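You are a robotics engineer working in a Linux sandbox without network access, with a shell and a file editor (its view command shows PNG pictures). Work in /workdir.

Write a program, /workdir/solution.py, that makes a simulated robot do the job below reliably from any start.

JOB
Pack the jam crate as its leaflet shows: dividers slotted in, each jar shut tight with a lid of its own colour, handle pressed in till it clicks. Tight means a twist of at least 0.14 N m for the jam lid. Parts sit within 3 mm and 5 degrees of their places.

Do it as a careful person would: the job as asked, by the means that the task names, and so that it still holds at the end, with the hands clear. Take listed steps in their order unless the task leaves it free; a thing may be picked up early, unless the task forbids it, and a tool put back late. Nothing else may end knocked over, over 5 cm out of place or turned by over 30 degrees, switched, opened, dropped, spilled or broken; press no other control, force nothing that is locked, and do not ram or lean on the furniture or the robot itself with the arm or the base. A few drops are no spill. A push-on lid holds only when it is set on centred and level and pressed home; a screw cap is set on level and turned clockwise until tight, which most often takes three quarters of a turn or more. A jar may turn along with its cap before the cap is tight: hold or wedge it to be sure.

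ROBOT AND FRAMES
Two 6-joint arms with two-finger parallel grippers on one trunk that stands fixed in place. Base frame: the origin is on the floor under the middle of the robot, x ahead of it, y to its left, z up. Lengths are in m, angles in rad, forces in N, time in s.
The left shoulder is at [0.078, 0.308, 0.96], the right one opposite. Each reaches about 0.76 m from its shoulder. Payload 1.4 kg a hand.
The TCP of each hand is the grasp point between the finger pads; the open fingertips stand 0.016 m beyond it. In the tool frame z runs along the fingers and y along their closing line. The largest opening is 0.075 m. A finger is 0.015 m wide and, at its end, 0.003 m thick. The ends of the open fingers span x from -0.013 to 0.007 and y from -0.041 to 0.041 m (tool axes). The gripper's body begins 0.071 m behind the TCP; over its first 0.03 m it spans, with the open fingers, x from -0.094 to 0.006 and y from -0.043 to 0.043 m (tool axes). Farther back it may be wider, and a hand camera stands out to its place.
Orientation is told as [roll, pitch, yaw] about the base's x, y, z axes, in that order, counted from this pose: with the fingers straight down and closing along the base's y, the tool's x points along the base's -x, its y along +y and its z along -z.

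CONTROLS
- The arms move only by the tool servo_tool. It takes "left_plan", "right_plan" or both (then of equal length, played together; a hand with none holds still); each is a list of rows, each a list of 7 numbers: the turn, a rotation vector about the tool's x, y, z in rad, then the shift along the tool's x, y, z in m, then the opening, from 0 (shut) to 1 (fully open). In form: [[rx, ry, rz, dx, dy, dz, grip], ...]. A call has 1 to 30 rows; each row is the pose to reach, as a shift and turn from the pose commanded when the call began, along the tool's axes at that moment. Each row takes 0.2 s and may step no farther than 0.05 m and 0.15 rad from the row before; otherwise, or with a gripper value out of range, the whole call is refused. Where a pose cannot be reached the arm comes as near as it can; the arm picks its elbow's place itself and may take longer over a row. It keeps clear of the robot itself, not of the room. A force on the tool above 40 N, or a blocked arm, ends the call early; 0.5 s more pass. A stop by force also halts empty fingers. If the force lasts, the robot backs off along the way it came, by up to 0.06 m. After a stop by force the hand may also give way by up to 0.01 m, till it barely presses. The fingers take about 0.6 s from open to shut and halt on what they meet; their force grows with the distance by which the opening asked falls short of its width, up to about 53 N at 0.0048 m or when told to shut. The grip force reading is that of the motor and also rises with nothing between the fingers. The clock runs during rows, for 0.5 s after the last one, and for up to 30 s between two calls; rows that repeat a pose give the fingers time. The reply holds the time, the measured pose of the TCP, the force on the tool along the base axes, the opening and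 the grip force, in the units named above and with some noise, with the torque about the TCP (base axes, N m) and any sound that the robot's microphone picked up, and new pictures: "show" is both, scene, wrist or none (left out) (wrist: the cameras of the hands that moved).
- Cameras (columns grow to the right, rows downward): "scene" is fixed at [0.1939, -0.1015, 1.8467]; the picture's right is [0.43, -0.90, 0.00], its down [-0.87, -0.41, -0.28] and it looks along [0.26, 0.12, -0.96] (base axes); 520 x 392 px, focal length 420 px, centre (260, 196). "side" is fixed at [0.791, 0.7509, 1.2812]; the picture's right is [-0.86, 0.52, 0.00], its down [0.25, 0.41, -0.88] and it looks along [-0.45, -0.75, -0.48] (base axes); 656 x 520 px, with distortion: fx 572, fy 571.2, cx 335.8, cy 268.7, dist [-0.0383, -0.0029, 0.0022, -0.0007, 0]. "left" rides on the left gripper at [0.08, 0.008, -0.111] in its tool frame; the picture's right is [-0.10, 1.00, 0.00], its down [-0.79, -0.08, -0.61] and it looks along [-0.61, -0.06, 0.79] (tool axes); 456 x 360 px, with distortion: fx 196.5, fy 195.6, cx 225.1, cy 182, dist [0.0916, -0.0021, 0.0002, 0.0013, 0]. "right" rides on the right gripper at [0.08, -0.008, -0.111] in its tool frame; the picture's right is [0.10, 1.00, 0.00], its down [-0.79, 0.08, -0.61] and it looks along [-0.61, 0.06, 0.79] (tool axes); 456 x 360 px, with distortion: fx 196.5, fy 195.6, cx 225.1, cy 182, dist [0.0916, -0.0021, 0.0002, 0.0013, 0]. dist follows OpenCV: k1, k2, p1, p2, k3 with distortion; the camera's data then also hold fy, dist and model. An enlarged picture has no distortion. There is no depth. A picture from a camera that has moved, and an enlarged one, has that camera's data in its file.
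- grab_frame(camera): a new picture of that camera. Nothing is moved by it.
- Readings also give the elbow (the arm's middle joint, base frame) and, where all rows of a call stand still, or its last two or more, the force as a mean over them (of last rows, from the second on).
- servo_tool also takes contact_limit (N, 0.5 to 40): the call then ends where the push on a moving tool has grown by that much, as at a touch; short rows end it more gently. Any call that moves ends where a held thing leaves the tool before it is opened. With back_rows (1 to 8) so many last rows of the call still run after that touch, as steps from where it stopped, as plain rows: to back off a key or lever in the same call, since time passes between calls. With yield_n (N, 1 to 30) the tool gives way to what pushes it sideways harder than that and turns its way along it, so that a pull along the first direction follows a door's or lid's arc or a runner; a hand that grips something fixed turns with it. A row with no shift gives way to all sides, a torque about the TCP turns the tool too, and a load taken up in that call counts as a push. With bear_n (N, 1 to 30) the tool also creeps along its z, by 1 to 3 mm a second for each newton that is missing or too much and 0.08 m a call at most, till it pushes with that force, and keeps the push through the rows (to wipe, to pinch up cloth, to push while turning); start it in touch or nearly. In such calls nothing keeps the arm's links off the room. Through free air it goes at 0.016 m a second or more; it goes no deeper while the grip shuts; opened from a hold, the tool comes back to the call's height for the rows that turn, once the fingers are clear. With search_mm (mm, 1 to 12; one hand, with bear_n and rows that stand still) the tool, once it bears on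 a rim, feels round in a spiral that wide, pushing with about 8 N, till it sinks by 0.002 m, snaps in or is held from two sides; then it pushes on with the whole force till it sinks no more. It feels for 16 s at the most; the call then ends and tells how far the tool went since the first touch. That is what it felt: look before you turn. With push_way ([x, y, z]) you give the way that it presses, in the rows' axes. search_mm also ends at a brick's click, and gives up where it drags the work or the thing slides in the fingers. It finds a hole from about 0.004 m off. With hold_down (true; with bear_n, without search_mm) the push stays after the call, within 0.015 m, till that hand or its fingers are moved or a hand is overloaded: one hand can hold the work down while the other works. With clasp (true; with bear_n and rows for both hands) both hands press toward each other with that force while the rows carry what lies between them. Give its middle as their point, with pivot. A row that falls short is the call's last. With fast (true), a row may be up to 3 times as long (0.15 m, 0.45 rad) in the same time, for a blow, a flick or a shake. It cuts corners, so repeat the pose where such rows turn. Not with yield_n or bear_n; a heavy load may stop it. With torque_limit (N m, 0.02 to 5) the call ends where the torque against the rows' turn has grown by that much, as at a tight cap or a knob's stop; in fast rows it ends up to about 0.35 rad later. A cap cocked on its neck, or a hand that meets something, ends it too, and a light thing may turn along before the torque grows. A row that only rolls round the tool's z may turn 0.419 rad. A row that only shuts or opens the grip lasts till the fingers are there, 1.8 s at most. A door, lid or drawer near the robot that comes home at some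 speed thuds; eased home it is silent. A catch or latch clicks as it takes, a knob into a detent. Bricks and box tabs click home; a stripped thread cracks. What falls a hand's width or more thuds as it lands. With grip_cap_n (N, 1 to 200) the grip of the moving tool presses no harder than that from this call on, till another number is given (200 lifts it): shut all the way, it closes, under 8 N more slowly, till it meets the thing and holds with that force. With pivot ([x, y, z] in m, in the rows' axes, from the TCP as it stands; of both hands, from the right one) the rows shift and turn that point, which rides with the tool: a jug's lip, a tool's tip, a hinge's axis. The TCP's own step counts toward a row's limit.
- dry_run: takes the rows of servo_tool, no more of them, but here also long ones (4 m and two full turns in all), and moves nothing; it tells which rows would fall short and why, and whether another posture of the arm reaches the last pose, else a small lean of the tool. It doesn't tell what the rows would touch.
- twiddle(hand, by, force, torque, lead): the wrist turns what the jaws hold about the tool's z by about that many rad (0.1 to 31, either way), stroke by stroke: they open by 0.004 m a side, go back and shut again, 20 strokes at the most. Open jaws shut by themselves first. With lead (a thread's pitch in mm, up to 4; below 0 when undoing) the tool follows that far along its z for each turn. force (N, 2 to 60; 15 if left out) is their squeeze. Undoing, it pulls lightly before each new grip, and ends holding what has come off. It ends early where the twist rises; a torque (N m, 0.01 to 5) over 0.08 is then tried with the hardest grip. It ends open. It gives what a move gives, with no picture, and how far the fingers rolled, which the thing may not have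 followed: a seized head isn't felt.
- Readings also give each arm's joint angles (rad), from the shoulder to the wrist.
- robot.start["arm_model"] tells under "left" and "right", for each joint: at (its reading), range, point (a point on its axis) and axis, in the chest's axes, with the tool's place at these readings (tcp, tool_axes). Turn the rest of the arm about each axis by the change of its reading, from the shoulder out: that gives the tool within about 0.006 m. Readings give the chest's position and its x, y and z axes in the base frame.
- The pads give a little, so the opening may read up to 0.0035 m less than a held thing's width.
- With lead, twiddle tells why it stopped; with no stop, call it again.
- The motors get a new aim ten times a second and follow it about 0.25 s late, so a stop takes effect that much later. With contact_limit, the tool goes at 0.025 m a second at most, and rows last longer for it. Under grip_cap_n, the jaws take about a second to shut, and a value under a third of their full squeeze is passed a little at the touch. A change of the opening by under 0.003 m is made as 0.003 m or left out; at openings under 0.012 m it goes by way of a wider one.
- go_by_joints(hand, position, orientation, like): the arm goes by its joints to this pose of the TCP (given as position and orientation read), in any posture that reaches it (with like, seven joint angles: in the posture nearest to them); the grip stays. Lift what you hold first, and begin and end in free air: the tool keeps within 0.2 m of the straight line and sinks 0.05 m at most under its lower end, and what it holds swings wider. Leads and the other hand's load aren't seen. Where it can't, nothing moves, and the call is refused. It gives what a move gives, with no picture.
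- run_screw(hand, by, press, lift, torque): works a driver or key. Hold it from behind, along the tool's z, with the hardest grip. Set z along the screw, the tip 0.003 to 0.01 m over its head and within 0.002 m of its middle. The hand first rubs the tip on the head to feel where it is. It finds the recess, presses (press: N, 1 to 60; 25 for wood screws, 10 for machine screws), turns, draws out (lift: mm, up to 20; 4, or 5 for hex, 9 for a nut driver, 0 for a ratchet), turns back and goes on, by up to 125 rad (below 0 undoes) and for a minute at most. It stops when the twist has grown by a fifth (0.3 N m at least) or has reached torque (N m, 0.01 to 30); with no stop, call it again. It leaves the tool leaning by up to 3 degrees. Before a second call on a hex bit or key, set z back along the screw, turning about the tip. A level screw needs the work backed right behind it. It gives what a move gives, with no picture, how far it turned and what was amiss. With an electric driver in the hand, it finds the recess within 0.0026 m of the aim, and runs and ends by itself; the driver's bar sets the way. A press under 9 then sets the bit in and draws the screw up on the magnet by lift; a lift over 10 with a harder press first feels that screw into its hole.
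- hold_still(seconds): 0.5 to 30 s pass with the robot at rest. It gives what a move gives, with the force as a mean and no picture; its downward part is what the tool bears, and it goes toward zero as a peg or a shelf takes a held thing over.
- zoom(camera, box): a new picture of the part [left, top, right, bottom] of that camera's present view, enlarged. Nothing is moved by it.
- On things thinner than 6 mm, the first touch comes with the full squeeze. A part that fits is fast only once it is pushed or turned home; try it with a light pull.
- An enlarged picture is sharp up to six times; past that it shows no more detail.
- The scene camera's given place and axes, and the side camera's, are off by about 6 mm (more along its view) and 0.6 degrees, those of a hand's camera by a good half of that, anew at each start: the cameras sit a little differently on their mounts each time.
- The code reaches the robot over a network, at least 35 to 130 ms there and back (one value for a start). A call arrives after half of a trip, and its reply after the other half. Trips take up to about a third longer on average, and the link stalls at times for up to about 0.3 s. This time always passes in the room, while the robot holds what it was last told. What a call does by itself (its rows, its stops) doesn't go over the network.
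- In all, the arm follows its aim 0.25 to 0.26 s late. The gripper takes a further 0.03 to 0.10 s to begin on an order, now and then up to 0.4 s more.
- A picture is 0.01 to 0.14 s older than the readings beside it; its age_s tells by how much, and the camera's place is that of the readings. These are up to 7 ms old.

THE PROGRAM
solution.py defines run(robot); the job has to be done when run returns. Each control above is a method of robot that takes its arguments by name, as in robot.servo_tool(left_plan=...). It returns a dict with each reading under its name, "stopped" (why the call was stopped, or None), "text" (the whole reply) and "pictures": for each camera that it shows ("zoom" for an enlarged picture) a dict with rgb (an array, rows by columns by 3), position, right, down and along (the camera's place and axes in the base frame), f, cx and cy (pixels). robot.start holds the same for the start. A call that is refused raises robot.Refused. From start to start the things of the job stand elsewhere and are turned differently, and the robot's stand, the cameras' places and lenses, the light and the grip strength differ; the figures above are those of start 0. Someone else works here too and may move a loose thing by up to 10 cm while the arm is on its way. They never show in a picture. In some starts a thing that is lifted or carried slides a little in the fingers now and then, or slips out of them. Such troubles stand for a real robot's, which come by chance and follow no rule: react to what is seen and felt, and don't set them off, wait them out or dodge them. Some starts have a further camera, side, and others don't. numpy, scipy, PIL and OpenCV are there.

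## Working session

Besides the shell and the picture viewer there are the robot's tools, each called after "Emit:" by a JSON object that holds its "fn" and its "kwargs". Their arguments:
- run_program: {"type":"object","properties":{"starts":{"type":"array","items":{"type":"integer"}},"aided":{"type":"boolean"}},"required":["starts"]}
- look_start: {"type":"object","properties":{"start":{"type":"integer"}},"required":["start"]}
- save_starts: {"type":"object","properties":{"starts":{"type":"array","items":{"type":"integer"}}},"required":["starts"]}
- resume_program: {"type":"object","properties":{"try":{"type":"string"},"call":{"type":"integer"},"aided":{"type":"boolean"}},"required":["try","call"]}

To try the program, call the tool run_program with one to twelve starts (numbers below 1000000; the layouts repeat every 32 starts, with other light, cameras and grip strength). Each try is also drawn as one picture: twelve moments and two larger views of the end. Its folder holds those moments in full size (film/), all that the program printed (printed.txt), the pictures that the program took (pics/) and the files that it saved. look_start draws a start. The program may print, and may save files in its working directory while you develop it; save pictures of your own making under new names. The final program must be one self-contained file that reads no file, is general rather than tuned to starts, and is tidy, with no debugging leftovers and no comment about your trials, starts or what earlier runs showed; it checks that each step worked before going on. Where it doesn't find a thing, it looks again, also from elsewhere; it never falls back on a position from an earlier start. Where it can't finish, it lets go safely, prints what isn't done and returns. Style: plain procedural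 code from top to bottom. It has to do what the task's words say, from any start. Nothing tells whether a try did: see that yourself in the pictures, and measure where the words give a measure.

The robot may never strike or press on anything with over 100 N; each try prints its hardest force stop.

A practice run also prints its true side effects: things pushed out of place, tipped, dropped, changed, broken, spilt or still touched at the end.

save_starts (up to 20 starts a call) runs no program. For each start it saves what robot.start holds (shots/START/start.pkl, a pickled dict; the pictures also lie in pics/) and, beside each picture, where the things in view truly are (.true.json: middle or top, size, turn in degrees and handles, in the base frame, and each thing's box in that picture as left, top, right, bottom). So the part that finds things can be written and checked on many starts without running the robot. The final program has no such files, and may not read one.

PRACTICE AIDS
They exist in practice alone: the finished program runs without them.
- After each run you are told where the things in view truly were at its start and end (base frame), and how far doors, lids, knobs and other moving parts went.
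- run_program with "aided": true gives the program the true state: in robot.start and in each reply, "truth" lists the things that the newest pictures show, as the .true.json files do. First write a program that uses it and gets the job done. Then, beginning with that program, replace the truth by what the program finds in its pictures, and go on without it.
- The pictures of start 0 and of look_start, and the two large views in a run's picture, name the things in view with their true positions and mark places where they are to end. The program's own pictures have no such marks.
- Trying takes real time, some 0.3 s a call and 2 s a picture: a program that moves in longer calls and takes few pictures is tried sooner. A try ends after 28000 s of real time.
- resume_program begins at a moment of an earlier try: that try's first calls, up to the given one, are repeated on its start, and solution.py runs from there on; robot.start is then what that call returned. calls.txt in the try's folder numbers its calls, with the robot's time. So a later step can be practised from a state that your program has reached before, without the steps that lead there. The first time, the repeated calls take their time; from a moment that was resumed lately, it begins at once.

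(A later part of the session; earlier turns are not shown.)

```bash
cd /workdir && cat src/d_fit.py src/e_arm.py src/f_filter.py
```

```text
# ---------------------------------------------------------------- fitting a model's edges to a picture

def project(view, points):
    """Pixel places of points given in the camera's frame."""
    return points[..., :2] / np.maximum(points[..., 2:], 1e-4) * view["f"] + view["centre"]


def sample(image, places):
    places = places.astype(np.float32)
    return cv2.remap(image, places[..., 0], places[..., 1], cv2.INTER_LINEAR, borderMode=cv2.BORDER_REPLICATE)


def visible_edges(view, model, placed, others):
    """The edge points of a model that show, each with the change of colour expected across it.

    placed is the model's pose in the camera's frame, others lists (model, pose) of the things around.
    """
    eye = inverse(placed)[:3, 3]
    ray = model["point"] - eye
    front, back = (ray * model["first"]).sum(1) < 0, (ray * model["second"]).sum(1) < 0
    outline = (front != back) & ~model["hollow"]
    weight = np.where(outline, model["weight"], model["crease"]) * (front | back)
    points = carry(placed, model["point"])
    places = project(view, points)
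    inside = ((places > 4) & (places < np.array(view["image"].shape[1::-1]) - 5)).all(1)
    index = np.flatnonzero((weight > 0) & inside & (points[:, 2] > 0.02))
    outward = unit(model["first"] + model["second"])[index]
    behind = np.tile(np.log(np.add(MAT, 15.0)), (len(index), 1))
    nearest = np.full(len(index), np.inf)
    seen = np.ones(len(index), bool)
    probe = carry(placed, model["point"][index] + 0.3 * MM * outward)
    for thing, where in [(model, placed)] + others:
        to_thing = inverse(where)
        for part in thing["solids"]:
            box = project(view, carry(where, part["corners"]))
            near = np.flatnonzero(((places[index] > box.min(0) - 6) & (places[index] < box.max(0) + 6)).all(1))
            if not part["opaque"] or not len(near):
                continue
            for offset in [0.0] if thing is model else [0.0, 1.5 * MM, -1.5 * MM]:
                rays = (probe[near] + offset * outward[near] @ placed[:3, :3].T) @ where[:3, :3]
                enter, leave = ray_span(part, to_thing[:3, 3], rays)
                hit = (enter < leave) & (leave > 0)
                seen[near] &= ~(hit & (enter < (0.993 if thing is model else 0.97)))
                closer = near[hit & (enter < nearest[near]) & (offset == 0)]
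                nearest[closer], behind[closer] = enter[np.searchsorted(near, closer)], part["colour"][0]
    contrast = (behind - model["colour"][index]) * outline[index, None]
    contrast = contrast - 0.7 * contrast.mean(1, keepdims=True)
    signed = np.linalg.norm(contrast, axis=1) > 0.2
    weight = np.where(signed, weight[index], np.minimum(weight[index], 0.5))
    return index[seen], (unit(contrast) * signed[:, None])[seen], weight[seen]


def edge_candidates(view, places, normals, cues, reach):
    """Offsets (px) and strengths of the likeliest picture edges along each normal."""
    steps = np.arange(-reach - 2, reach + 3)
    line = places[:, None] + steps[:, None] * normals[:, None]
    sideways = 1.5 * normals[:, None, ::-1] * [-1, 1]
    strips = [sample(view["image"], line + k * sideways) for k in (-1, 0, 1)]
    profile = sum(strips) / 3
    slope = np.linalg.norm(profile[:, 2:] - profile[:, :-2], axis=2)
    before, here, after = slope[:, :-2], slope[:, 1:-1], slope[:, 2:]
    askew = np.linalg.norm(strips[2] - strips[0], axis=2)[:, 2:-2]
    jump = np.log((profile[:, 4:] + 15) / (profile[:, :-4] + 15))
    strength = np.where(cues.any(1)[:, None], (jump * cues[:, None]).sum(2) / 0.16, np.linalg.norm(jump, axis=2) / 0.25)
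    strength = np.tanh(strength - 0.2) * ((here >= before) & (here > after) & (here > askew) & (here > 4))
    offsets = steps[2:-2] + 0.5 * (before - after) / np.minimum(before - 2 * here + after, -1e-6)
    best = np.argsort(-strength, axis=1)[:, :3 + reach // 8]
    return np.take_along_axis(offsets, best, 1), np.take_along_axis(strength, best, 1).clip(0)


def edge_equations(view, model, placed, index):
    """Pixel places and outward normals of edge points, and how a twist of the model moves them."""
    points = model["point"][index]
    seen = carry(placed, points)
    places = project(view, seen)
    tangent = unit(project(view, carry(placed, points + 1e-4 * model["tangent"][index])) - places)
    normals = tangent[:, ::-1] * [-1, 1]
    pull = np.c_[normals, -(normals * seen[:, :2]).sum(1) / seen[:, 2]] * view["f"] / seen[:, 2:] @ placed[:3, :3]
    sign = np.where((pull * (model["first"] + model["second"])[index]).sum(1) < 0, -1.0, 1.0)[:, None]
    return places, normals * sign, np.c_[np.cross(points, pull), pull] * sign


def best_match(rows, offsets, strengths, trust, starts, widths, origin):
    """Robust least squares from many starts at once; origin is where the prior is centred."""
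    states = starts
    for width in widths:
        error = offsets - (states @ rows.T)[..., None]
        match = strengths * np.exp(-0.5 * (error / width) ** 2)
        chosen = match.argmax(2)[..., None]
        weights = np.take_along_axis(match, chosen, 2)[..., 0] * trust
        error = np.take_along_axis(error, chosen, 2)[..., 0]
        scores = weights.sum(1) - 0.5 * ((states - origin) ** 2).sum(1)
        weighted = rows.T * (weights / max(1.0, width / 2) ** 2)[:, None]
        information = weighted @ rows
        states = states + np.linalg.solve(information + np.eye(6), weighted @ error[..., None] - (states - origin)[..., None])[..., 0]
    best = scores.argmax()
    return states[best], information[best], weights[best]


def fit_model(view, model, placed, covariance, others):
    """Fits a model whose pose in the camera's frame is known up to a twist of that covariance.

    Returns the twist found, its information matrix and the share of the edges that agree with it.
    """
    values, vectors = np.linalg.eigh(covariance)
    basis = vectors * np.sqrt(values.clip(1e-12))
    random = np.random.default_rng(0)
    state = np.zeros(6)
    for spread in (1.0, 0.4, 0.1, 0.0):
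        now = placed @ from_twist(basis @ state)
        index, cues, weight = visible_edges(view, model, now, others)
        if len(index) < 8:
            return np.zeros(6), np.zeros((6, 6)), 0.0
        places, normals, rows = edge_equations(view, model, now, index)
        rows = rows @ basis
        doubt = spread * np.percentile(np.linalg.norm(rows, axis=1), 80)
        offsets, strengths = edge_candidates(view, places, normals, cues, int(min(4 + 3 * doubt, 70)))
        fine = max(1.0, 0.25 * MM * view["f"] / np.median(carry(now, model["point"][index])[:, 2]))
        starts = random.normal(size=(int(min(1 + 25 * doubt, 160)), 6)) * spread
        starts[0] = 0
        widths = np.geomspace(max(fine, doubt / 2.5), fine * (1 + spread), 9)
        trust = weight / fine ** 2 * min(0.5, 50 / weight.sum())
        step, information, agreed = best_match(rows, offsets, strengths, trust, starts, widths, -state)
        state = state + step
    to_state = np.linalg.inv(basis)
    return basis @ state, to_state.T @ information @ to_state, agreed.sum() / trust.sum()




# ---------------------------------------------------------------- the arms' kinematics

ARM_FOOT = {"left": shift(0.06, 0.3, 0.96), "right": shift(0.06, -0.3, 0.96)}
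JOINT_POINTS = np.array([[0, 0, 0], [0.02, 0, 0], [0.02, 0, 0.264], [0.265, 0, 0.324], [0.265, 0, 0.25], [0.265, 0, 0.25]])
JOINT_AXES = np.eye(3)[[2, 1, 1, 1, 0, 2]]
WRIST_TO_TCP = np.array([0.044, 0, 0.1663])
PAD = np.array([-1, 0, 9]) * MM
JOINT_LOW = np.array([-2.5, -1.54, -1.33, -3.1, -1.53, -2.06])
JOINT_HIGH = np.array([2.5, 2.06, 1.48, -0.035, 1.53, 2.06])


def arm_pose(joints):
    """The tool's pose over the arm's foot, for one set of joint angles or many."""
    frame = np.eye(4)
    for angle, point, axis in zip(joints.T, JOINT_POINTS, JOINT_AXES):
        rotation = turn(np.multiply.outer(angle, axis))
        frame = frame @ pose(rotation, point - rotation @ point)
    return frame @ pose(FINGERS_DOWN, JOINT_POINTS[5] + FINGERS_DOWN @ WRIST_TO_TCP)


def arm_jacobian(joints):
    """The tool's pose, and the twist that each joint gives it."""
    tools = arm_pose(joints + 1e-5 * np.eye(7, 6, -1))
    return tools[0], to_twist(inverse(tools[0]) @ tools[1:]).T / 1e-5


def arm_joints(tools):
    """Joint angles for one tool pose or many; out of reach, the elbow's angle passes its limit."""
    wrist = tools[..., :3, 3] - tools[..., :3, :3] @ WRIST_TO_TCP
    swing = np.arctan2(wrist[..., 1], wrist[..., 0])
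    local = np.swapaxes(turn(swing[..., None] * UP), -1, -2) @ tools[..., :3, :3] @ FINGERS_DOWN
    lean = np.arctan2(local[..., 0, 2], local[..., 2, 2])
    roll = -np.arcsin(local[..., 1, 2].clip(-1, 1))
    spin = np.arctan2(local[..., 1, 0], local[..., 1, 1])
    upper, fore, drop = np.linalg.norm(np.diff(JOINT_POINTS[1:5], axis=0), axis=1)
    out = np.hypot(wrist[..., 0], wrist[..., 1]) + drop * np.sin(lean) - JOINT_POINTS[1, 0]
    high = wrist[..., 2] + drop * np.cos(lean)
    cosine = (out ** 2 + high ** 2 - upper ** 2 - fore ** 2) / (2 * upper * fore)
    bend = np.arccos(cosine.clip(-1, 1)) - np.maximum(cosine - 1, 0)
    shoulder = np.arctan2(out, high) - np.arctan2(fore * np.sin(bend), upper + fore * np.cos(bend))
    elbow = bend - np.arctan2(*(JOINT_POINTS[3] - JOINT_POINTS[2])[::2])
    return np.stack([swing, shoulder, elbow, lean - shoulder - elbow, roll, spin], -1)
# ---------------------------------------------------------------- what is known: a tree of frames under one Kalman filter

frames = {}
models = {}
readings = {}
notes = {}
covariance = np.zeros((180, 180))
HAND_DRIFT = np.array([0.4 * DEG, 0.5 * DEG, 0.3 * DEG, 2 * MM, 2 * MM, 2 * MM])


def spread(tilt, yaw, level, height):
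    """Standard deviations of a pose, from degrees and mm."""
    return np.array([tilt * DEG, tilt * DEG, yaw * DEG, level * MM, level * MM, height * MM])


def locate(name):
    """A frame's pose in the base frame, and the twist that each of the filter's states gives it."""
    if name is None:
        return np.eye(4), np.zeros((6, len(covariance)))
    frame = frames[name]
    above, effect = locate(frame["parent"])
    local, own = arm_jacobian(frame["read"] + frame["offsets"]) if "offsets" in frame else (frame["pose"], np.eye(6))
    effect = adjoint(inverse(local)) @ effect
    effect[:, frame["slot"]] = own
    return above @ local, effect


def relative(name, base):
    (matrix, effect), (base_matrix, base_effect) = locate(name), locate(base)
    matrix = inverse(base_matrix) @ matrix
    return matrix, effect - adjoint(inverse(matrix)) @ base_effect


def place(name, base=None):
    return relative(name, base)[0]


def loosen(name, doubt):
    """Lets a frame have moved by about this twist: along the base axes or, for a held part, the tool's axes at its pads."""
    slot, parent = frames[name]["slot"], frames[name]["parent"]
    axes = np.kron(np.eye(2), place(name)[:3, :3].T)
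    if parent in HANDS and name in models:
        axes = adjoint(place(parent, name) @ shift(*PAD))
    covariance[slot, slot] += axes * doubt ** 2 @ axes.T


def set_frame(name, parent, local, doubt):
    """Starts the estimate of a frame afresh."""
    frame = frames.setdefault(name, {"slot": slice(6 * len(frames), 6 * len(frames) + 6)})
    frame.update(parent=parent, pose=local)
    covariance[frame["slot"]] = covariance[:, frame["slot"]] = 0
    loosen(name, doubt)


def attach(name, parent):
    """From now on the frame rides with another parent."""
    local, effect = relative(name, parent)
    frames[name].update(parent=parent, pose=local)
    covariance[frames[name]["slot"]] = effect @ covariance
    covariance[:, frames[name]["slot"]] = covariance @ effect.T


def lay_down(name, parent, local, doubt):
    """A frame comes to rest on a level support: only the errors of its level place and its yaw carry over."""
    attach(name, parent)
    frames[name]["pose"] = local
    slot, axes = frames[name]["slot"], np.kron(np.eye(2), place(name)[:3, :3].T)
    level = axes * (0, 0, 1, 1, 1, 0) @ axes.T
    covariance[slot] = level @ covariance[slot]
    covariance[:, slot] = covariance[:, slot] @ level.T
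    loosen(name, doubt)


def correct(effect, information, pull, final=True):
    """Takes in a measured twist, given as its information matrix and that matrix times the twist."""
    shared = covariance @ effect.T
    gain = shared @ np.linalg.inv(np.eye(len(effect)) + information @ effect @ shared)
    change = gain @ pull
    for frame in frames.values():
        if "offsets" in frame:
            frame["offsets"] = frame["offsets"] + change[frame["slot"]]
        else:
            frame["pose"] = frame["pose"] @ from_twist(change[frame["slot"]])
    if final:
        covariance[:] -= gain @ information @ shared.T
        covariance[:] = (covariance + covariance.T) / 2


def on_table():
    return [name for name in models if frames[name]["parent"] is None]


def riding_on(parent):
    return [name for name in models if frames[name]["parent"] == parent]


def root_of(name):
    """The thing on the table that a part stands in, or the part itself."""
    return name if frames[name]["parent"] is None else root_of(frames[name]["parent"])


def note_tool(hand, tool):
    """Takes in a tool pose as the motors read it; the hand's own error changes as the arm moves."""
    arm, frame = frames[hand + " joints"], frames[hand]
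    joints = arm_joints(inverse(ARM_FOOT[hand]) @ tool)
    kept = np.exp(-0.5 * np.linalg.norm(joints - arm["read"]))
    arm["read"] = joints
    frame["pose"] = from_twist(kept * to_twist(frame["pose"]))
    covariance[frame["slot"]] *= kept
    covariance[:, frame["slot"]] *= kept
    covariance[frame["slot"], frame["slot"]] += np.diag((1 - kept ** 2) * HAND_DRIFT ** 2)


def read_tool(reply, hand):
    rotation = Rotation.from_euler("xyz", reply[hand + "_orientation"]).as_matrix()
    return pose(rotation @ FINGERS_DOWN, reply[hand + "_position"])


def note(reply):
    """Takes in the readings of a move and hands the reply on."""
    readings.update(reply)
    for hand in HANDS:
        note_tool(hand, read_tool(reply, hand))
    return reply


def camera_pose(picture):
    left, _, right = np.linalg.svd(np.transpose([picture[axis] for axis in ("right", "down", "along")]))
    return pose(left @ right, picture["position"])


def set_up_frames(start):
    for table in (frames, models, readings, notes):
        table.clear()
    readings.update(start)
    notes.update({hand + " opening": start[hand + "_grip_width"] for hand in HANDS})
    notes.update(racked=list(RACK_PLACES), slotted={}, done=[], moved=[], labels={}, turned={},
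                 purple_end=np.array([1, -1, 0]))
    for camera, picture in start["pictures"].items():
        if camera in HANDS:
            tool = read_tool(start, camera)
            mount = inverse(tool) @ camera_pose(picture)
            set_frame(camera + " foot", None, ARM_FOOT[camera], spread(1.5, 1.5, 6, 6))
            set_frame(camera + " joints", camera + " foot", np.eye(4), np.full(6, 2.5 * DEG))
            frames[camera + " joints"].update(read=arm_joints(inverse(ARM_FOOT[camera]) @ tool), offsets=np.zeros(6))
            set_frame(camera, camera + " joints", np.eye(4), HAND_DRIFT)
            set_frame(camera + " camera", camera, mount, spread(0.3, 0.3, 3, 3))
            frames[camera + " camera"].update(mount=mount, lens=picture)
        else:
            set_frame(camera + " camera", None, camera_pose(picture), spread(0.6, 0.6, 6, 12))
            frames[camera + " camera"].update(lens=picture)
```

```bash
cd /workdir && cat src/g_look.py
```

```text
# ---------------------------------------------------------------- looking

LEAST_FIT = {"crate": 0.42, "lid": 0.25}
GRID = 3 * MM
SPOTS = np.stack(np.meshgrid(np.arange(0.18, 0.76, GRID), np.arange(-0.58, 0.44, GRID), [TABLE_Z], indexing="ij"), -1)[:, :, 0]


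def take_view(robot, camera, points=SPOTS[::20, ::20].reshape(-1, 3)):
    """An enlarged picture around points of the base frame, or None where they are out of sight."""
    frame = frames[camera + " camera"]
    lens = frame["lens"]
    size = np.array(lens["rgb"].shape[1::-1], float)
    seen = carry(inverse(place(camera + " camera")), points)
    flat = (seen[:, :2] / np.maximum(seen[:, 2:], 0.02)).clip(-2, 2)
    flat *= 1 + lens.get("dist", [0])[0] * (flat ** 2).sum(1, keepdims=True)
    pixels = (flat * lens["f"] + (lens["cx"], lens["cy"])).clip(0, size)
    if np.ptp(pixels, axis=0).min() < 1:
        return None
    half = size / 2 * np.clip(1.1 * (np.ptp(pixels, axis=0) / size).max(), 1 / 6, 1)
    middle = np.clip((pixels.min(0) + pixels.max(0)) / 2, half, size - half)
    box = np.r_[middle - half, middle + half].round()
    picture = robot.zoom(camera=camera, box=[int(side) for side in box])["pictures"]["zoom"]
    if camera in HANDS:
        note_tool(camera, camera_pose(picture) @ inverse(frame["mount"]))
    return {"camera": camera + " camera", "image": cv2.GaussianBlur(np.asarray(picture["rgb"], np.float32), (0, 0), 0.7),
            "f": picture["f"], "centre": np.array([picture["cx"], picture["cy"]]) - 0.5}


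def model_of(name):
    if name in HANDS:
        return assemble(finger_solids(readings[name + "_grip_width"]))
    return models[name]


def view_of(robot, camera, name, margin=4 * MM):
    """An enlarged picture of where a thing may be."""
    effect = relative(name, camera + " camera")[1]
    margin += 2.5 * np.sqrt(np.diag(effect @ covariance @ effect.T)[3:].max())
    points = carry(place(name), model_of(name)["point"])
    return take_view(robot, camera, np.concatenate([points + margin * way for way in np.r_[np.eye(3), -np.eye(3)]]))


def fit_view(view, name, least):
    """Fits a thing to a picture and, from the quality least on, takes the fit in. Returns its quality."""
    model = model_of(name)
    middle, size = model["point"].mean(0), model["point"].std(0).max() * 1.5
    for last in (False, True):
        placed, effect = relative(name, view["camera"])
        sight = middle - inverse(placed)[:3, 3]
        blur = max(0.15 * MM, 0.5 * np.linalg.norm(sight) / view["f"])
        bias = np.diag(np.repeat([blur / size, blur], 3) ** 2)
        bias[3:, 3:] += np.outer(sight, sight) * (0.7 * blur / size) ** 2
        bias = adjoint(shift(*middle)) @ bias @ adjoint(shift(*middle)).T
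        prior = 2 * effect @ covariance @ effect.T + 4 * bias
        others = [(model_of(other), place(other, view["camera"])) for other in [*models, *HANDS] if other != name]
        twist, information, quality = fit_model(view, model, placed, prior, others)
        if quality < least:
            return quality
        final = last or np.linalg.norm(twist[3:]) + size * np.linalg.norm(twist[:3]) < 4 * MM
        damping = np.linalg.inv(np.eye(6) + information @ bias)
        correct(effect, damping @ information, damping @ (information + np.linalg.inv(prior)) @ twist, final)
        if final:
            return quality


def recognise(view, name, slip=None):
    """Whether a picture shows a thing where it should be or, if that fits clearly better, moved by about slip."""
    if view is None:
        return False
    least = LEAST_FIT.get(kind_of(name), 0.33)
    if slip is not None:
        better, before = max(least, fit_view(view, name, np.inf) + 0.08), covariance.copy()
        loosen(name, slip)
        if fit_view(view, name, better) >= better:
            say("SLIPPED", name)  #DEV
            return True
        covariance[:] = before
    return fit_view(view, name, least) >= least


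def measure(robot, camera, name, slip=None):
    """Looks at a thing. Returns whether it is there."""
    return recognise(view_of(robot, camera, name, 4 * MM if slip is None else 8 * MM), name, slip)


def colours_at(view, points):
    """The picture's colours at rows of points of the base frame; grey where they are out of the picture."""
    places = project(view, carry(inverse(place(view["camera"])), points))
    shown = ((places > 0) & (places < view["image"].shape[1::-1])).all(-1, keepdims=True)
    return np.where(shown, sample(view["image"], places), 128.0)


def top_colour(view, where, height):
    """The colour of a lid's top or of the jam in a jar's mouth, and whether it is checked."""
    rings = np.array([np.insert(circle(radius * MM), 2, height, axis=1) for radius in (2, 4, 6, 8, 10)])
    colours = colours_at(view, carry(where, rings))
    red, green, blue = np.median(colours, axis=(0, 1))
    logs = np.log(colours[2:] + 15)
    pattern = np.median(np.abs(np.roll(logs, 3, 1) - 2 * logs + np.roll(logs, -3, 1)).max(2))
    say("pattern %.2f" % pattern, height)  #DEV
    name = "purple" if red < 1.1 * blue else "orange" if green - blue > 0.2 * (red - blue) else "red"
    return name, pattern > 0.12


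def read_labels(view, name):
    """Tells a jar's labelled sides by their print and turns its frame's y toward them. Returns whether it had to."""
    across, high = np.meshgrid(np.arange(-17, 18), np.arange(15, 35))
    face = np.stack([across, np.full(across.shape, -25), high], -1) * MM
    for quarter in range(4):
        side = place(name) @ upright((0, 0, 0), quarter * np.pi / 2)
        facing = -unit(carry(inverse(side), place(view["camera"])[:3, 3]) - face.mean((0, 1)))[1]
        green = np.log(colours_at(view, carry(side, face))[..., 1] + 15)
        detail = np.abs(green[:, 6:] - 2 * green[:, 3:-3] + green[:, :-6]).mean()
        notes["labels"][name] += (-1) ** quarter * np.clip((detail - 0.085) / 0.03, -1, 1) * np.clip((facing - 0.03) / 0.07, 0, 1)
    say("labels", name, "%.2f" % notes["labels"][name])  #DEV
    if notes["labels"][name] >= 0:
        return False
    quarter_turn, slot = upright((0, 0, 0), np.pi / 2), frames[name]["slot"]
    notes["labels"][name] *= -1
    frames[name]["pose"] = frames[name]["pose"] @ quarter_turn
    covariance[slot] = adjoint(quarter_turn).T @ covariance[slot]
    covariance[:, slot] = covariance[:, slot] @ adjoint(quarter_turn)
    return True


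# ---------------------------------------------------------------- maps of the table, and finding things on it

def mat_map(view):
    """For each spot of the table's grid, how much it looks like bare mat (0 to 1)."""
    logs = np.log(cv2.blur(colours_at(view, SPOTS), (2, 2)) + 5)
    blueness = logs[..., 1:] - logs[..., :1]
    bluish = (blueness > (0.05, 0.2)).all(-1)
    usual = np.median(blueness[bluish], axis=0) if bluish.any() else 1.0
    return (2.5 * (blueness / usual).min(-1) - 0.7).clip(0, 1).astype(np.float32)


def find_mat(view):
    """The mat's lowest and highest x and y."""
    pieces, stats = cv2.connectedComponentsWithStats((mat_map(view) > 0.7).astype(np.uint8))[1:3]
    mat = pieces == 1 + stats[1:, cv2.CC_STAT_AREA].argmax()
    rows, columns = (np.flatnonzero(mat.sum(axis) > least)[[0, -1]] for axis, least in ((1, 60), (0, 12)))
    return SPOTS[rows, columns, :2]


def on_mat(points, margin):
    low, high = notes["mat"]
    return ((points[..., :2] > low + margin) & (points[..., :2] < high - margin)).all(-1)


def bare_map(view):
    """Like mat_map; off the mat, a spot is bare where it looks like the rest of its row."""
    logs = np.log(cv2.blur(colours_at(view, SPOTS), (2, 2)) + 5)
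    tint = logs - 0.8 * logs.mean(-1, keepdims=True)
    plain = (1.5 - np.linalg.norm(tint - median_filter(tint, (1, 61, 1)), axis=2) / 0.08).clip(0, 1)
    return np.maximum(mat_map(view), plain * ~on_mat(SPOTS, 8 * MM)).astype(np.float32)


def silhouette(solids, where, eye):
    """The spots of the table's grid that solids hide from an eye."""
    mask = np.zeros(SPOTS.shape[:2], np.uint8)
    for part in solids:
        rays = carry(where, part["corners"]) - eye
        cells = (eye + rays * (TABLE_Z - eye[2]) / np.minimum(rays[:, 2:], -0.01) - SPOTS[0, 0])[:, 1::-1] / GRID
        cv2.fillConvexPoly(mask, cv2.convexHull((8 * cells).round().astype(np.int32)), 1, shift=3)
    return mask


def disc(cells):
    return cv2.getStructuringElement(cv2.MORPH_ELLIPSE, (2 * cells + 1, 2 * cells + 1))


def distance_to(mask):
    return GRID * cv2.distanceTransform((mask == 0).astype(np.uint8), cv2.DIST_L2, 5).clip(0, 1000)


def map_value(grid, points):
    """What a map of the table holds under points of the base frame."""
    cells = ((points[..., :2] - SPOTS[0, 0, :2]) / GRID).round().astype(int).clip(0, np.array(grid.shape) - 1)
    return grid[cells[..., 0], cells[..., 1]]


def map_strangers(view):
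    """Notes how far each spot lies from anything on the mat that is not a known part."""
    eye = place(view["camera"])[:3, 3]
    known = np.any([silhouette(models[name]["solids"], place(name), eye) for name in models] + [SPOTS[..., 2] < 0], axis=0)
    strange = (mat_map(view) < 0.5) & on_mat(SPOTS, 10 * MM) & (distance_to(known) > 10 * MM)
    notes["room"] = distance_to(cv2.morphologyEx(strange.astype(np.uint8), cv2.MORPH_OPEN, np.ones((2, 2))))


def undisturbed(robot):
    """Whether no bare mat shows where a thing should stand."""
    bare, eye = mat_map(take_view(robot, "scene")) > 0.8, place("scene camera")[:3, 3]
    cores = [cv2.erode(silhouette(models[name]["solids"], place(name), eye), np.ones((5, 5))) > 0 for name in on_table()]
    say("bare", {n: round(float(bare[c].mean()), 2) for n, c in zip(on_table(), cores) if bare[c].mean() > 0.03})  #DEV
    return all(bare[core].sum() <= 0.2 * core.sum() for core in cores)


def search(view, solids, rests):
    """Poses on the table, best first, at which the solids' outline matches what covers the table."""
    bare, eye = bare_map(view), place(view["camera"])[:3, 3]
    middle = np.array(bare.shape) // 2
    scores = np.zeros((len(rests), *bare.shape), np.float32)
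    for rows, columns in itertools.product(*(np.array_split(np.arange(n), 1 + n // 70) for n in bare.shape)):
        tile = np.ix_(rows, columns)
        for score, rest in zip(scores, rests):
            inside = silhouette(solids, shift(*SPOTS[tuple(middle)]) @ rest, eye + SPOTS[tuple(middle)] - SPOTS[tile].mean((0, 1)))
            border = cv2.dilate(inside, disc(4)) - cv2.dilate(inside, disc(1))
            left, top, width, height = cv2.boundingRect(np.r_[np.argwhere(border), [middle]][:, ::-1].astype(np.int32))
            kernel = (border / max(1, border.sum()) - inside / max(1, inside.sum()))[top:top + height, left:left + width]
            score[tile] = cv2.filter2D(bare, -1, kernel, anchor=(int(middle[1] - left), int(middle[0] - top)),
                                       borderType=cv2.BORDER_CONSTANT)[tile]
    best = scores.max(0) * on_mat(SPOTS, -25 * MM)
    peaks = np.argwhere((best == cv2.dilate(best, np.ones((13, 13)))) & (best > 0.3))
    return [shift(*SPOTS[row, column]) @ rests[scores[:, row, column].argmax()]
            for row, column in sorted(peaks, key=lambda peak: -best[tuple(peak)])]


def build_model(name):
    """The rack's model includes the parts that still stand in it, the crate's the dividers that are home."""
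    inside = {"rack": {part: RACK_PLACES[part] for part in notes["racked"]}, "crate": notes["slotted"]}.get(name, {})
    return assemble(solids_of(name) + [piece for part, where in inside.items() for piece in moved(solids_of(part), where)])


def rests_of(kind):
    """The poses in which a kind of part is looked for."""
    yaws = {"crate": range(0, 180, 5), "rack": range(-40, 41, 5), "jar": range(0, 90, 15), "lid": [0]}[kind]
    return [upright((0, 0, 0), yaw * DEG) for yaw in yaws]


def occupied(point):
    """Whether a point lies within the ground plan of a thing that is known."""
    for name in on_table():
        local, corners = carry(inverse(place(name)), point)[:2], models[name]["corners"][:, :2]
        if (local > corners.min(0)).all() and (local < corners.max(0)).all():
            return True
    return False


def identify(robot, camera, where, names):
    """Takes a close look at a likely pose, and enters the one of these like things that it shows."""
    kind = kind_of(names[0])
    corners = carry(where, build_model(names[0])["corners"])
    view = take_view(robot, camera, np.r_[corners + 10 * MM, corners - 10 * MM])
    if view is not None and kind in ("jar", "lid"):
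        colour, checked = top_colour(view, where, LID_HEIGHT if kind == "lid" else 58 * MM)
        names = [name for name in names if colour_of(name) == colour and (checked or kind == "jar")]
    if view is None or not names:
        return
    if kind == "crate" and where[:3, 0] @ notes["purple_end"] < 0:
        where = where @ upright((0, 0, 0), np.pi)
    name = names[0]
    models[name] = build_model(name)
    set_frame(name, view["camera"], inverse(place(view["camera"])) @ where, np.zeros(6))
    lay_down(name, None, where, spread(0.1, {"jar": 15, "lid": 0}.get(kind, 4), 5, 0.1))
    if not recognise(view, name):
        del models[name]
    elif kind == "jar":
        notes["labels"][name] = 0.0
        read_labels(view, name)


def missing():
    needed = ["crate", "rack", *JARS, *LIDS]
    return [name for name in needed if name not in models and name not in notes["done"]]


def find_in_view(robot, view):
    """Looks over as much of the table as a view shows for the things that are missing."""
    camera = kind_of(view["camera"])
    for kind in dict.fromkeys(map(kind_of, missing())):
        wanted = [name for name in missing() if kind_of(name) == kind]
        solids, tries = build_model(wanted[0])["solids"], len(wanted) + 12
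        for part in riding_on(wanted[0]):
            solids += moved(models[part]["solids"], frames[part]["pose"])
        before = place(view["camera"])
        for where in search(view, solids, rests_of(kind)):
            where[:2, 3] = carry(place(view["camera"]) @ inverse(before), where[:3, 3])[:2]
            if wanted and tries and not occupied(where[:3, 3]):
                identify(robot, camera, where, wanted)
                wanted, tries = [name for name in wanted if name not in models], tries - 1
```

```bash
cd /workdir && cat src/h_move.py src/i_plan.py
```

```text
# ---------------------------------------------------------------- moving

FULL_OPENING = 75 * MM
PARKED = {"left": np.array([0.9, 0.1, 0.2, -0.4, 0.0, -0.2]), "right": np.array([-1.05, 0.15, 0.15, -0.4, 0.0, 0.15])}
JOINT_MARGIN = np.array([0.1, 0.1, 0.42, 0.04, 0.1, 0.12])
FINGER_STATIONS = np.array([(16, 3.1, -7.3), (12, 3.8, -10), (8, 4.4, -13), (4, 5.1, -15), (0, 5.7, -18), (-6, 6.7, -22),
                            (-12, 7.7, -26), (-22, 12, -35), (-32, 16, -44), (-44, 21, -68), (-55, 25.4, -94)])
HAND_BALLS = np.array([(x, y, -78, 11) for x in (-83, -64, -44, -24, -5) for y in (-26, 0, 26)]
                      + [(x, y, z, 4) for x in range(-90, 3, 7) for y in (-39, 39) for z in (-75, -82)]
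                      + [(-44, 0, -105, 32), (-80, 0, -100, 16), (-44, 0, -140, 36), (-44, 0, -175, 45), (-44, 0, -215, 45),
                         (5, 0, -120, 12), (28, 0, -120, 12), (50, 0, -120, 12), (85, 0, -118, 22)]) * MM
STIFFNESS = np.array([72, 68, 70, 17, 10, 10])
STRANGER_HEIGHT, AMPLE = 60 * MM, 15 * MM
BODY_FRONT, BODY_TOP = 0.2, 0.88
LEAFLET_START, LEAFLET_LEAN = 0.32, 0.4  # along the mat's far edge from its right end; set-back per height


def joints_for(hand, tools):
    """The joint readings at which a hand truly takes these poses."""
    over_foot = inverse(frames[hand + " foot"]["pose"]) @ tools @ inverse(frames[hand]["pose"])
    return arm_joints(over_foot) - frames[hand + " joints"]["offsets"]


def tools_at(hand, joints):
    return frames[hand + " foot"]["pose"] @ arm_pose(joints + frames[hand + " joints"]["offsets"]) @ frames[hand]["pose"]


def slack(hand, tools):
    """By how many rad the tightest joint keeps its margin at these poses; below zero they are out of reach."""
    joints = joints_for(hand, tools)
    room = [np.minimum(angles - JOINT_LOW, JOINT_HIGH - angles) for angles in (joints, joints + frames[hand + " joints"]["offsets"])]
    return (np.minimum(room[0], room[1] + (0, 0, 0, 1, 0, 1)) - JOINT_MARGIN).min(-1)


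def hand_balls(opening, load=None):
    """Balls (x, y, z, radius) that make up a hand, with the points of what it carries."""
    fingers = [(x, side * (opening / MM / 2 + y), z, 0) for z, thick, back in FINGER_STATIONS for side in (1, -1)
               for x, y in ((5.5, 0), (5.5, thick), (back / 2, (thick + 3) / 2), (back, 3), (back, 0))]
    carried = np.zeros((0, 3)) if load is None else load[::1 + len(load) // 150]
    return np.r_[np.array(fingers) * MM, HAND_BALLS, np.insert(carried, 3, 0, axis=1)]


def present_balls(hand):
    loads = [carry(place(name, hand), models[name]["point"]) for name in riding_on(hand)]
    return hand_balls(readings[hand + "_grip_width"], np.concatenate(loads) if loads else None)


def obstacles(*skip):
    """The models and poses of all things but these."""
    return [(models[name], place(name)) for name in models if name not in skip]


def clearance(tools, balls, things):
    """For each tool pose, the gap (up to AMPLE) to the robot's body, things, strangers on the mat and the leaflets."""
    points, radii = carry(tools, balls[:, :3]).reshape(-1, 3), np.tile(balls[:, 3], len(tools))
    x, y, z = points.T.copy()
    gaps = np.minimum(np.maximum(x - BODY_FRONT, z - BODY_TOP) - radii, AMPLE)
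    if "room" in notes:
        behind = np.maximum(notes["mat"][1, 0] + LEAFLET_LEAN * (z - TABLE_Z) - x, notes["mat"][0, 1] + LEAFLET_START - y)
        strangers = np.maximum(map_value(notes["room"], points) - GRID, z - TABLE_Z - STRANGER_HEIGHT)
        gaps = np.minimum(gaps, np.minimum(behind, strangers) - radii)
    for model, where in things:
        corners = carry(where, model["corners"])
        middle, half = (corners.max(0) + corners.min(0)) / 2, np.ptp(corners, axis=0) / 2 + AMPLE
        near = np.flatnonzero(z - radii < middle[2] + half[2])
        near = near[np.maximum(np.abs(x[near] - middle[0]) - half[0], np.abs(y[near] - middle[1]) - half[1]) < radii[near]]
        local = carry(inverse(where), points[near])
        for part in model["solids"] if len(near) else ():
            if np.ptp(part["corners"][:, 2]) > 0.5 * MM:
                gaps[near] = np.minimum(gaps[near], depth_outside(part, local) - radii[near])
    return gaps.reshape(len(tools), -1).min(1)


def play(robot, hand, path, **options):
    """Steers through joint readings, row by row, from where the arm stands. Returns why it stopped, if it did."""
    start, tools = arm_pose(frames[hand + " joints"]["read"]), arm_pose(np.array(path))
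    for first in range(0, len(tools), 30):
        steps = to_twist(inverse(start) @ tools[first:first + 30])
        rows = np.insert(steps, 6, min(1.0, notes[hand + " opening"] / FULL_OPENING), axis=1)
        stopped = note(robot.servo_tool(**{hand + "_plan": rows.tolist()}, **options))["stopped"]
        if stopped:
            return stopped
        start = start @ from_twist(steps[-1])
    return None


def stand(robot, hand, rows=1, **options):
    return play(robot, hand, [frames[hand + " joints"]["read"]] * rows, **options)


def set_opening(robot, hand, opening, **options):
    """Moves the fingers and returns how far apart they end."""
    notes[hand + " opening"] = opening
    stand(robot, hand, **options)
    return readings[hand + "_grip_width"]


def line(start, goal, step):
    """Poses from start (left out) to goal, no more than a row apart."""
    twist = to_twist(inverse(start) @ goal)
    count = 1 + int(max(np.linalg.norm(twist[3:]) / step, np.linalg.norm(twist[:3]) / 0.1))
    return start @ from_twist(np.linspace(0, 1, count + 1)[1:, None] * twist)


def glide(robot, hand, goal, step=15 * MM, **options):
    """Moves the tool straight to a pose."""
    return play(robot, hand, joints_for(hand, line(place(hand), goal, step)), **options)


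def push_down(robot, hand, force):
    """Adds so many N to the downward push of a hand that bears on something, by the stiffness of its joints."""
    joints = frames[hand + " joints"]["read"]
    tool, jacobian = arm_jacobian(joints)
    return play(robot, hand, [joints + jacobian[3:].T @ tool[2, :3] * -force * share / STIFFNESS
                              for share in np.linspace(0, 1, 2 + int(abs(force) / 4))[1:]])


def misfit(hand, goal, points):
    """The largest level and upright distances of points on the tool from where a tool pose would have them."""
    error = carry(goal, points) - carry(place(hand), points)
    return np.linalg.norm(error[:, :2], axis=1).max(), np.abs(error[:, 2]).max()


def settle(robot, hand, goal, points, level=0.7 * MM, height=2.5 * MM, tries=10):
    """Nudges the sticking joints till points on the tool are where the pose goal() would have them.

    Returns whether they are near there; it stops short where the hand is blocked.
    """
    lag = np.zeros(3)
    for attempt in range(tries):
        off, high = misfit(hand, goal(), points)
        if off < level * (1 + attempt / tries) and high < height or np.linalg.norm(lag) > 20 * MM:
            break
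        aim = place(hand) @ from_twist(to_twist(inverse(place(hand)) @ goal()) * (1.0 if attempt == 0 else 0.7))
        glide(robot, hand, aim)
        lag += (aim - place(hand))[:3, 3]
    return max(misfit(hand, goal(), points)) < 4 * MM


def rise(robot, hand, height):
    """Lifts the tool straight up; where it was pressing down, the first of the way only eases that push."""
    top = place(hand)[2, 3] + height
    for _ in range(3):
        if place(hand)[2, 3] < top - 4 * MM:
            glide(robot, hand, shift(z=top - place(hand)[2, 3]) @ place(hand), 8 * MM)


def way_up(hand, joints, top):
    """Joint readings that lift the tool to a height: straight up while the arm reaches, then from the shoulder."""
    tool = tools_at(hand, joints)
    tools = pose(position=np.arange(0, max(top - tool[2, 3], MM), 8 * MM)[:, None] * UP) @ tool
    tools = tools[:max(1, np.cumprod(slack(hand, tools) > -0.1).sum())]
    straight = joints_for(hand, tools)
    swings = np.arange(0.02, min(0.9, (top - tools[-1, 2, 3]) / 0.42), 0.02)[:, None] * (0, -1, 0, 1, 0, 0)
    return np.r_[straight, np.minimum(straight[-1] + swings, np.maximum(straight[-1], JOINT_HIGH - JOINT_MARGIN))]


def route(hand, goal):
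    """The lowest clear way to these joint readings: up, across and down again. Near its ends it may be tight."""
    start, balls, things = frames[hand + " joints"]["read"], present_balls(hand), obstacles(*riding_on(hand))
    ends = tools_at(hand, np.array([start, goal]))
    end_gaps, best = clearance(ends, balls, things), (-6 * MM, None)
    lowest = TABLE_Z + (50 if riding_on(hand) else 75) * MM
    for top in ends[:, 2, 3].min() + np.arange(0, 0.32, 0.015):
        up, down = way_up(hand, start, top), way_up(hand, goal, top)[::-1]
        across = np.linspace(up[-1], down[0], 2 + int(np.abs(down[0] - up[-1]).max() / 0.02))
        points = carry(tools_at(hand, across), balls[:, :3])
        if np.linalg.norm(points[0] - points[-1], axis=1).max() > 40 * MM and (points[..., 2] - balls[:, 3]).min() < lowest:
            continue
        path = np.r_[up, across[1:-1], down]
        tools = tools_at(hand, path)
        aside = np.linalg.norm(tools[:, None, :2, 3] - ends[:, :2, 3], axis=2)
        spare = (clearance(tools, balls, things) - np.minimum((end_gaps + 0.3 * aside - 3 * MM).min(1), 14 * MM)).min()
        if spare > 0:
            return path
        best = max(best, (spare, path), key=lambda option: option[0])
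    return best[1]


def travel(robot, hand, goal):
    """Takes the arm to these joint readings along a clear way. Returns whether it got there."""
    if goal is not PARKED[hand]:
        park(robot, HANDS[hand == "left"])
    path = route(hand, goal)
    if path is None:
        say("no route")  #DEV
        return False
    tools = arm_pose(path)
    steps = to_twist(np.linalg.inv(tools[:-1]) @ tools[1:])
    pace = 22 * MM if riding_on(hand) else 35 * MM
    gone = np.r_[0, np.cumsum(np.maximum(np.linalg.norm(steps[:, 3:], axis=1) / pace, np.linalg.norm(steps[:, :3], axis=1) / 0.125))]
    count = 3 + int(gone[-1])
    marks = np.interp(np.arange(1, count + 2), [0, 2, count - 2, count] if count > 4 else [0, count],
                      [0, 1, gone[-1] - 1, gone[-1]] if count > 4 else [0, gone[-1]])
    return play(robot, hand, np.transpose([np.interp(marks, gone, angles) for angles in path.T])) is None


def park(robot, hand):
    if np.abs(frames[hand + " joints"]["read"] - PARKED[hand]).max() > 0.1:
        travel(robot, hand, PARKED[hand])


def hover_over(robot, hand, point, height, swing=0.0):
    """Takes a hand to where its camera looks down at a point of the table. Returns whether it got there."""
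    toward = unit((point - ARM_FOOT[hand][:3, 3]) * (1, 1, 0))
    tools = np.array([tool_pose(point + height * UP - back * toward, np.arctan2(toward[1], toward[0]) + swing, pitch * DEG)
                      for back in (0.05, 0.1, 0.15, 0.2) for pitch in range(0, 31, 5)])
    reachable = tools[slack(hand, tools) > 0]
    return len(reachable) > 0 and travel(robot, hand, joints_for(hand, reachable[0]))
# ---------------------------------------------------------------- choosing a hand and a grasp
# A task names a part, the thing it is to go onto (None: the table), its possible poses there and, as entry,
# how high over them it first meets that thing. A plan adds a hand, a grasp and their cost.

TIP_CORNERS = np.array([(5.1, 0, 16), (-7.3, 0, 16)]) * MM
PITCHES = np.arange(0, 51, 5) * DEG
HEADINGS = np.arange(0, 360, 7.5) * DEG
WIDTHS = {"short": 4 * MM, "long": 4 * MM, "jar": 34 * MM, "lid": 39.7 * MM, "handle": 13.8 * MM, "crate": 7 * MM}
LIFTS = {"short": 50 * MM, "long": 50 * MM, "jar": 50 * MM, "lid": 35 * MM, "handle": 35 * MM, "crate": 25 * MM}
RADII = {"jar": 32 * MM, "lid": 20 * MM}
STROKE_STEPS = 10


def pinch(x, y, lowest, yaw, pitch, roll):
    """The tool pose whose pads lie over a point, with the fingertips reaching down to the height lowest."""
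    tool = pose(turn([roll, 0, 0])) @ tool_pose((0, 0, 0), yaw, pitch)
    pad = carry(tool, PAD)
    return shift(x - pad[0], y - pad[1], lowest - carry(tool, TIP_CORNERS)[:, 2].min()) @ tool


@functools.cache
def grasps_of(kind):
    """Tool poses in the frame of an upright part, each with a cost; the pitch changes fastest."""
    if kind in ("jar", "lid"):
        ways = [(0, 0, 53.5 if kind == "jar" else 1.5, yaw, 0, 0) for yaw in HEADINGS]
    elif kind == "crate":
        ways = [(x, y, 22, yaw, 0, abs(x) / 57) for x in (-57, 0, 57) for y in (-59, 59) for yaw in (0, np.pi)]
        ways += [(x, y, 22, yaw, 0, 1) for x in (-87.1, 87.1) for y in (-35, 35) for yaw in (np.pi / 2, -np.pi / 2)]
    elif kind == "long":
        ways = [(x, 0, lowest, yaw, roll, abs(x) / 20 + abs(roll) / 4 + lowest / 20) for x in (0, -12, 12, -45, 45)
                for lowest in (19, 23) for yaw in (0, np.pi) for roll in (0, -3, 3, -5, 5)]
    else:
        places, lowest = ((-13, 13), 15) if kind == "short" else ((0, -25, 25), BAR_Z / MM - 11)
        ways = [(x, 0, lowest, yaw, 0, abs(x) / 15) for x in places for yaw in (0, np.pi)]
    options = [(pinch(x * MM, y * MM, lowest * MM, yaw, pitch, roll * DEG), cost + ((pitch - 10 * DEG) / (12 * DEG)) ** 2)
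               for x, y, lowest, yaw, roll, cost in ways for pitch in PITCHES]
    return tuple(np.array(column) for column in zip(*options))


def ratings(hand, kind, tools, things):
    """What each of these tool poses round a part costs in reach and clearance; infinite where it won't do."""
    room = np.minimum(slack(hand, tools), slack(hand, shift(z=LIFTS[kind]) @ tools))
    gaps = np.full(len(tools), -np.inf)
    if (room > -0.1).any():
        gaps[room > -0.1] = clearance(tools[room > -0.1], hand_balls(WIDTHS[kind] + 14 * MM), things) / MM
    costs = 12 * (0.2 - room).clip(0) + 150 * (-room).clip(0) + 0.5 * (7 - gaps).clip(0) + 6 * (1.5 - gaps).clip(0)
    return np.where(gaps > -2, costs, np.inf)


def taking(hand, name, more=()):
    """What each grasp of a part costs where the part is."""
    grasps, costs = grasps_of(kind_of(name))
    return costs + ratings(hand, kind_of(name), place(name) @ grasps, obstacles(name) + list(more))


def finishing(hand, task, grasps):
    """What each grasp (column) costs at each home (row); with a lid on a jar the hand must also turn a whole stroke."""
    name, base = task["name"], task["base"]
    tools = (place(base) @ task["homes"][:, None] @ grasps).reshape(-1, 4, 4)
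    costs = ratings(hand, kind_of(name), tools, obstacles(name, base) if base in JARS else obstacles(name))
    costs = costs.reshape(-1, len(grasps)) + np.reshape(task["extras"], (-1, 1))
    if base in JARS:
        costs = costs + 0.3 * joints_for(hand, tools)[:, 5].reshape(costs.shape) ** 2
        costs = np.max([np.roll(costs, step, 0) for step in range(STROKE_STEPS + 1)], axis=0)
    return costs


def begun(task):
    """Whether a task's part has been left in its place without sitting right."""
    return task["base"] is not None and frames[task["name"]]["parent"] == task["base"]


def onward(hand, task):
    """What each grasp costs at its best home; a loose lid can be turned any way, so only the pitch counts there."""
    grasps = grasps_of(kind_of(task["name"]))[0]
    if task["base"] in JARS:
        costs = finishing(hand, task, grasps[:len(PITCHES)])
        return costs.ravel() if begun(task) else np.tile(costs.min(0), len(HEADINGS))
    return finishing(hand, task, grasps).min(0)


def new_task(name, base, homes, entry=0.0, extras=0.0):
    return {"name": name, "base": base, "homes": np.array(homes), "entry": entry, "extras": extras}


def new_plan(task, hand, costs):
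    return {"task": task, "hand": hand, "cost": costs.min(), "grasp": grasps_of(kind_of(task["name"]))[0][costs.argmin()]}


def cheapest(plans):
    return min((plan for plan in plans if plan and np.isfinite(plan["cost"])), key=lambda plan: plan["cost"], default=None)


def plan_direct(task):
    return cheapest(new_plan(task, hand, taking(hand, task["name"]) + onward(hand, task)) for hand in HANDS)


# ---------------------------------------------------------------- making room and bringing things within reach

CELL_X, CELL_Y = {"red": -57 * MM, "orange": 0.0, "purple": 57 * MM}, 28.7 * MM
PACKED_CRATE = assemble([block((-91, 91), (-63, 63), (0, 40), PINE), block((-82, 82), (-54, 54), (40, 75), PINE)])


def ground_plan(name, *poses):
    """The spots of the table that a thing covers at these poses and between them."""
    corners = np.concatenate([carry(where, models[name]["corners"]) for where in poses])
    return silhouette([{"corners": corners}], np.eye(4), 1000 * UP)


def radial(hand, points):
    return np.linalg.norm(points[..., :2] - ARM_FOOT[hand][:2, 3], axis=-1)


def free_spots(name, crate_goal):
    """A few places with room for a jar or lid: within reach of both hands, or of one at least."""
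    taken = [ground_plan(other, place(other)) for other in on_table() if other != name]
    taken += [notes["room"] == 0] + ([ground_plan("crate", place("crate"), crate_goal)] if "crate" in models else [])
    radius = RADII[kind_of(name)]
    room = (distance_to(np.any(taken, axis=0)) - radius) / MM
    base = np.where((room > 10) & on_mat(SPOTS, radius + 12 * MM), ((30 - room) / 10).clip(0) ** 2, np.inf)
    base += 4 * np.linalg.norm(SPOTS[..., :2] - place(name)[:2, 3], axis=2)
    left, right = (((radial(hand, SPOTS) - 0.46) / 0.04).clip(0) ** 2 for hand in HANDS)
    spots = []
    for scores in (base + left + right, base + right, base + left):
        for _ in range(3):
            for spot in spots:
                scores[np.linalg.norm(SPOTS - spot, axis=2) < 30 * MM] = np.inf
            if np.isfinite(scores.min()):
                spots.append(SPOTS.reshape(-1, 3)[scores.argmin()])
    return spots


def plan_relay(name, crate_goal, task=None):
    """The best way to set a jar or lid down on a free spot, from which its task can go on."""
    kind = kind_of(name)
    grasps, costs = grasps_of(kind)
    takes = {hand: taking(hand, name) for hand in HANDS}
    later = {hand: costs + (onward(hand, task) if task else 2 * (hand == "left")) for hand in HANDS}
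    things, plans = obstacles(name) + [(PACKED_CRATE, crate_goal)], []
    for spot in free_spots(name, crate_goal):
        there = {hand: ratings(hand, kind, shift(*spot) @ grasps, things) for hand in HANDS}
        for index, yaw in enumerate(HEADINGS):
            turned = {hand: np.roll(there[hand], -index * len(PITCHES)) for hand in HANDS}
            rest = min((turned[hand] + later[hand]).min() for hand in HANDS) + 5 + 4 * notes["moved"].count(name)
            relay = new_task(name, None, [upright(spot, yaw)])
            plans += [new_plan(relay, hand, takes[hand] + turned[hand] + rest) for hand in HANDS]
    return cheapest(plans)


def remoteness(where):
    """What it costs to work at the crate in this pose: the right hand brings the handle, either hand the rest."""
    cells = carry(where, np.array([(x, y, 0) for x in CELL_X.values() for y in (-CELL_Y, CELL_Y)]))
    farthest = np.minimum(radial("left", cells), radial("right", cells)).max()
    return ((np.array([radial("right", where[:3, 3]) - 0.48, farthest - 0.51]) / 0.02).clip(0) ** 2).sum()


def choose_crate_goal():
    """Where the crate had best stand, and the jars and lids that are in its way there."""
    now = place("crate")
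    fixed = distance_to((notes["room"] == 0) | (ground_plan("rack", place("rack")) > 0))
    least = min(15 * MM, fixed[ground_plan("crate", now) > 0].min() - GRID)
    loose = [name for name in on_table() if kind_of(name) in RADII]
    centres = np.array([place(name)[:3, 3] for name in loose]).reshape(-1, 3)
    needs = np.array([RADII[kind_of(name)] + 12 * MM for name in loose])
    needs = np.minimum(needs, map_value(distance_to(ground_plan("crate", now)), centres) - GRID)
    best = remoteness(now) - 2.5 - 2 * notes["moved"].count("crate"), now, []
    for step in itertools.product(np.arange(-0.22, 0.001, 0.01), np.arange(-0.12, 0.061, 0.01)):
        goal = shift(*step) @ now
        cost = remoteness(goal) + 5 * np.linalg.norm(step)
        if cost < best[0] and (carry(goal, models["crate"]["corners"])[:, :2] > notes["mat"][0] + 15 * MM).all():
            swept = ground_plan("crate", now, goal)
            in_way = [name for name, near in zip(loose, map_value(distance_to(swept), centres) < needs) if near]
            if fixed[swept > 0].min() >= least and cost + 1.2 * len(in_way) < best[0]:
                best = cost + 1.2 * len(in_way), goal, in_way
    return best[1:]


def stranded(name):
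    """Whether a jar or lid can be taken much better now than once the crate is full."""
    later = min(taking(hand, name, [(PACKED_CRATE, place("crate"))]).min() for hand in HANDS)
    return later > 6 and later > 3 + min(taking(hand, name).min() for hand in HANDS)


def plan_preparation():
    """While the crate holds no jar: draws it within easy reach, and fetches out what it would shut in."""
    goal, in_way = choose_crate_goal()
    if in_way:
        return cheapest(plan_relay(name, goal) for name in in_way)
    if np.linalg.norm(goal - place("crate")) > MM:
        return plan_direct(new_task("crate", None, [goal]))
    return cheapest(plan_relay(name, goal) for name in on_table()
                    if kind_of(name) in RADII and notes["moved"].count(name) < 2 and stranded(name))
```

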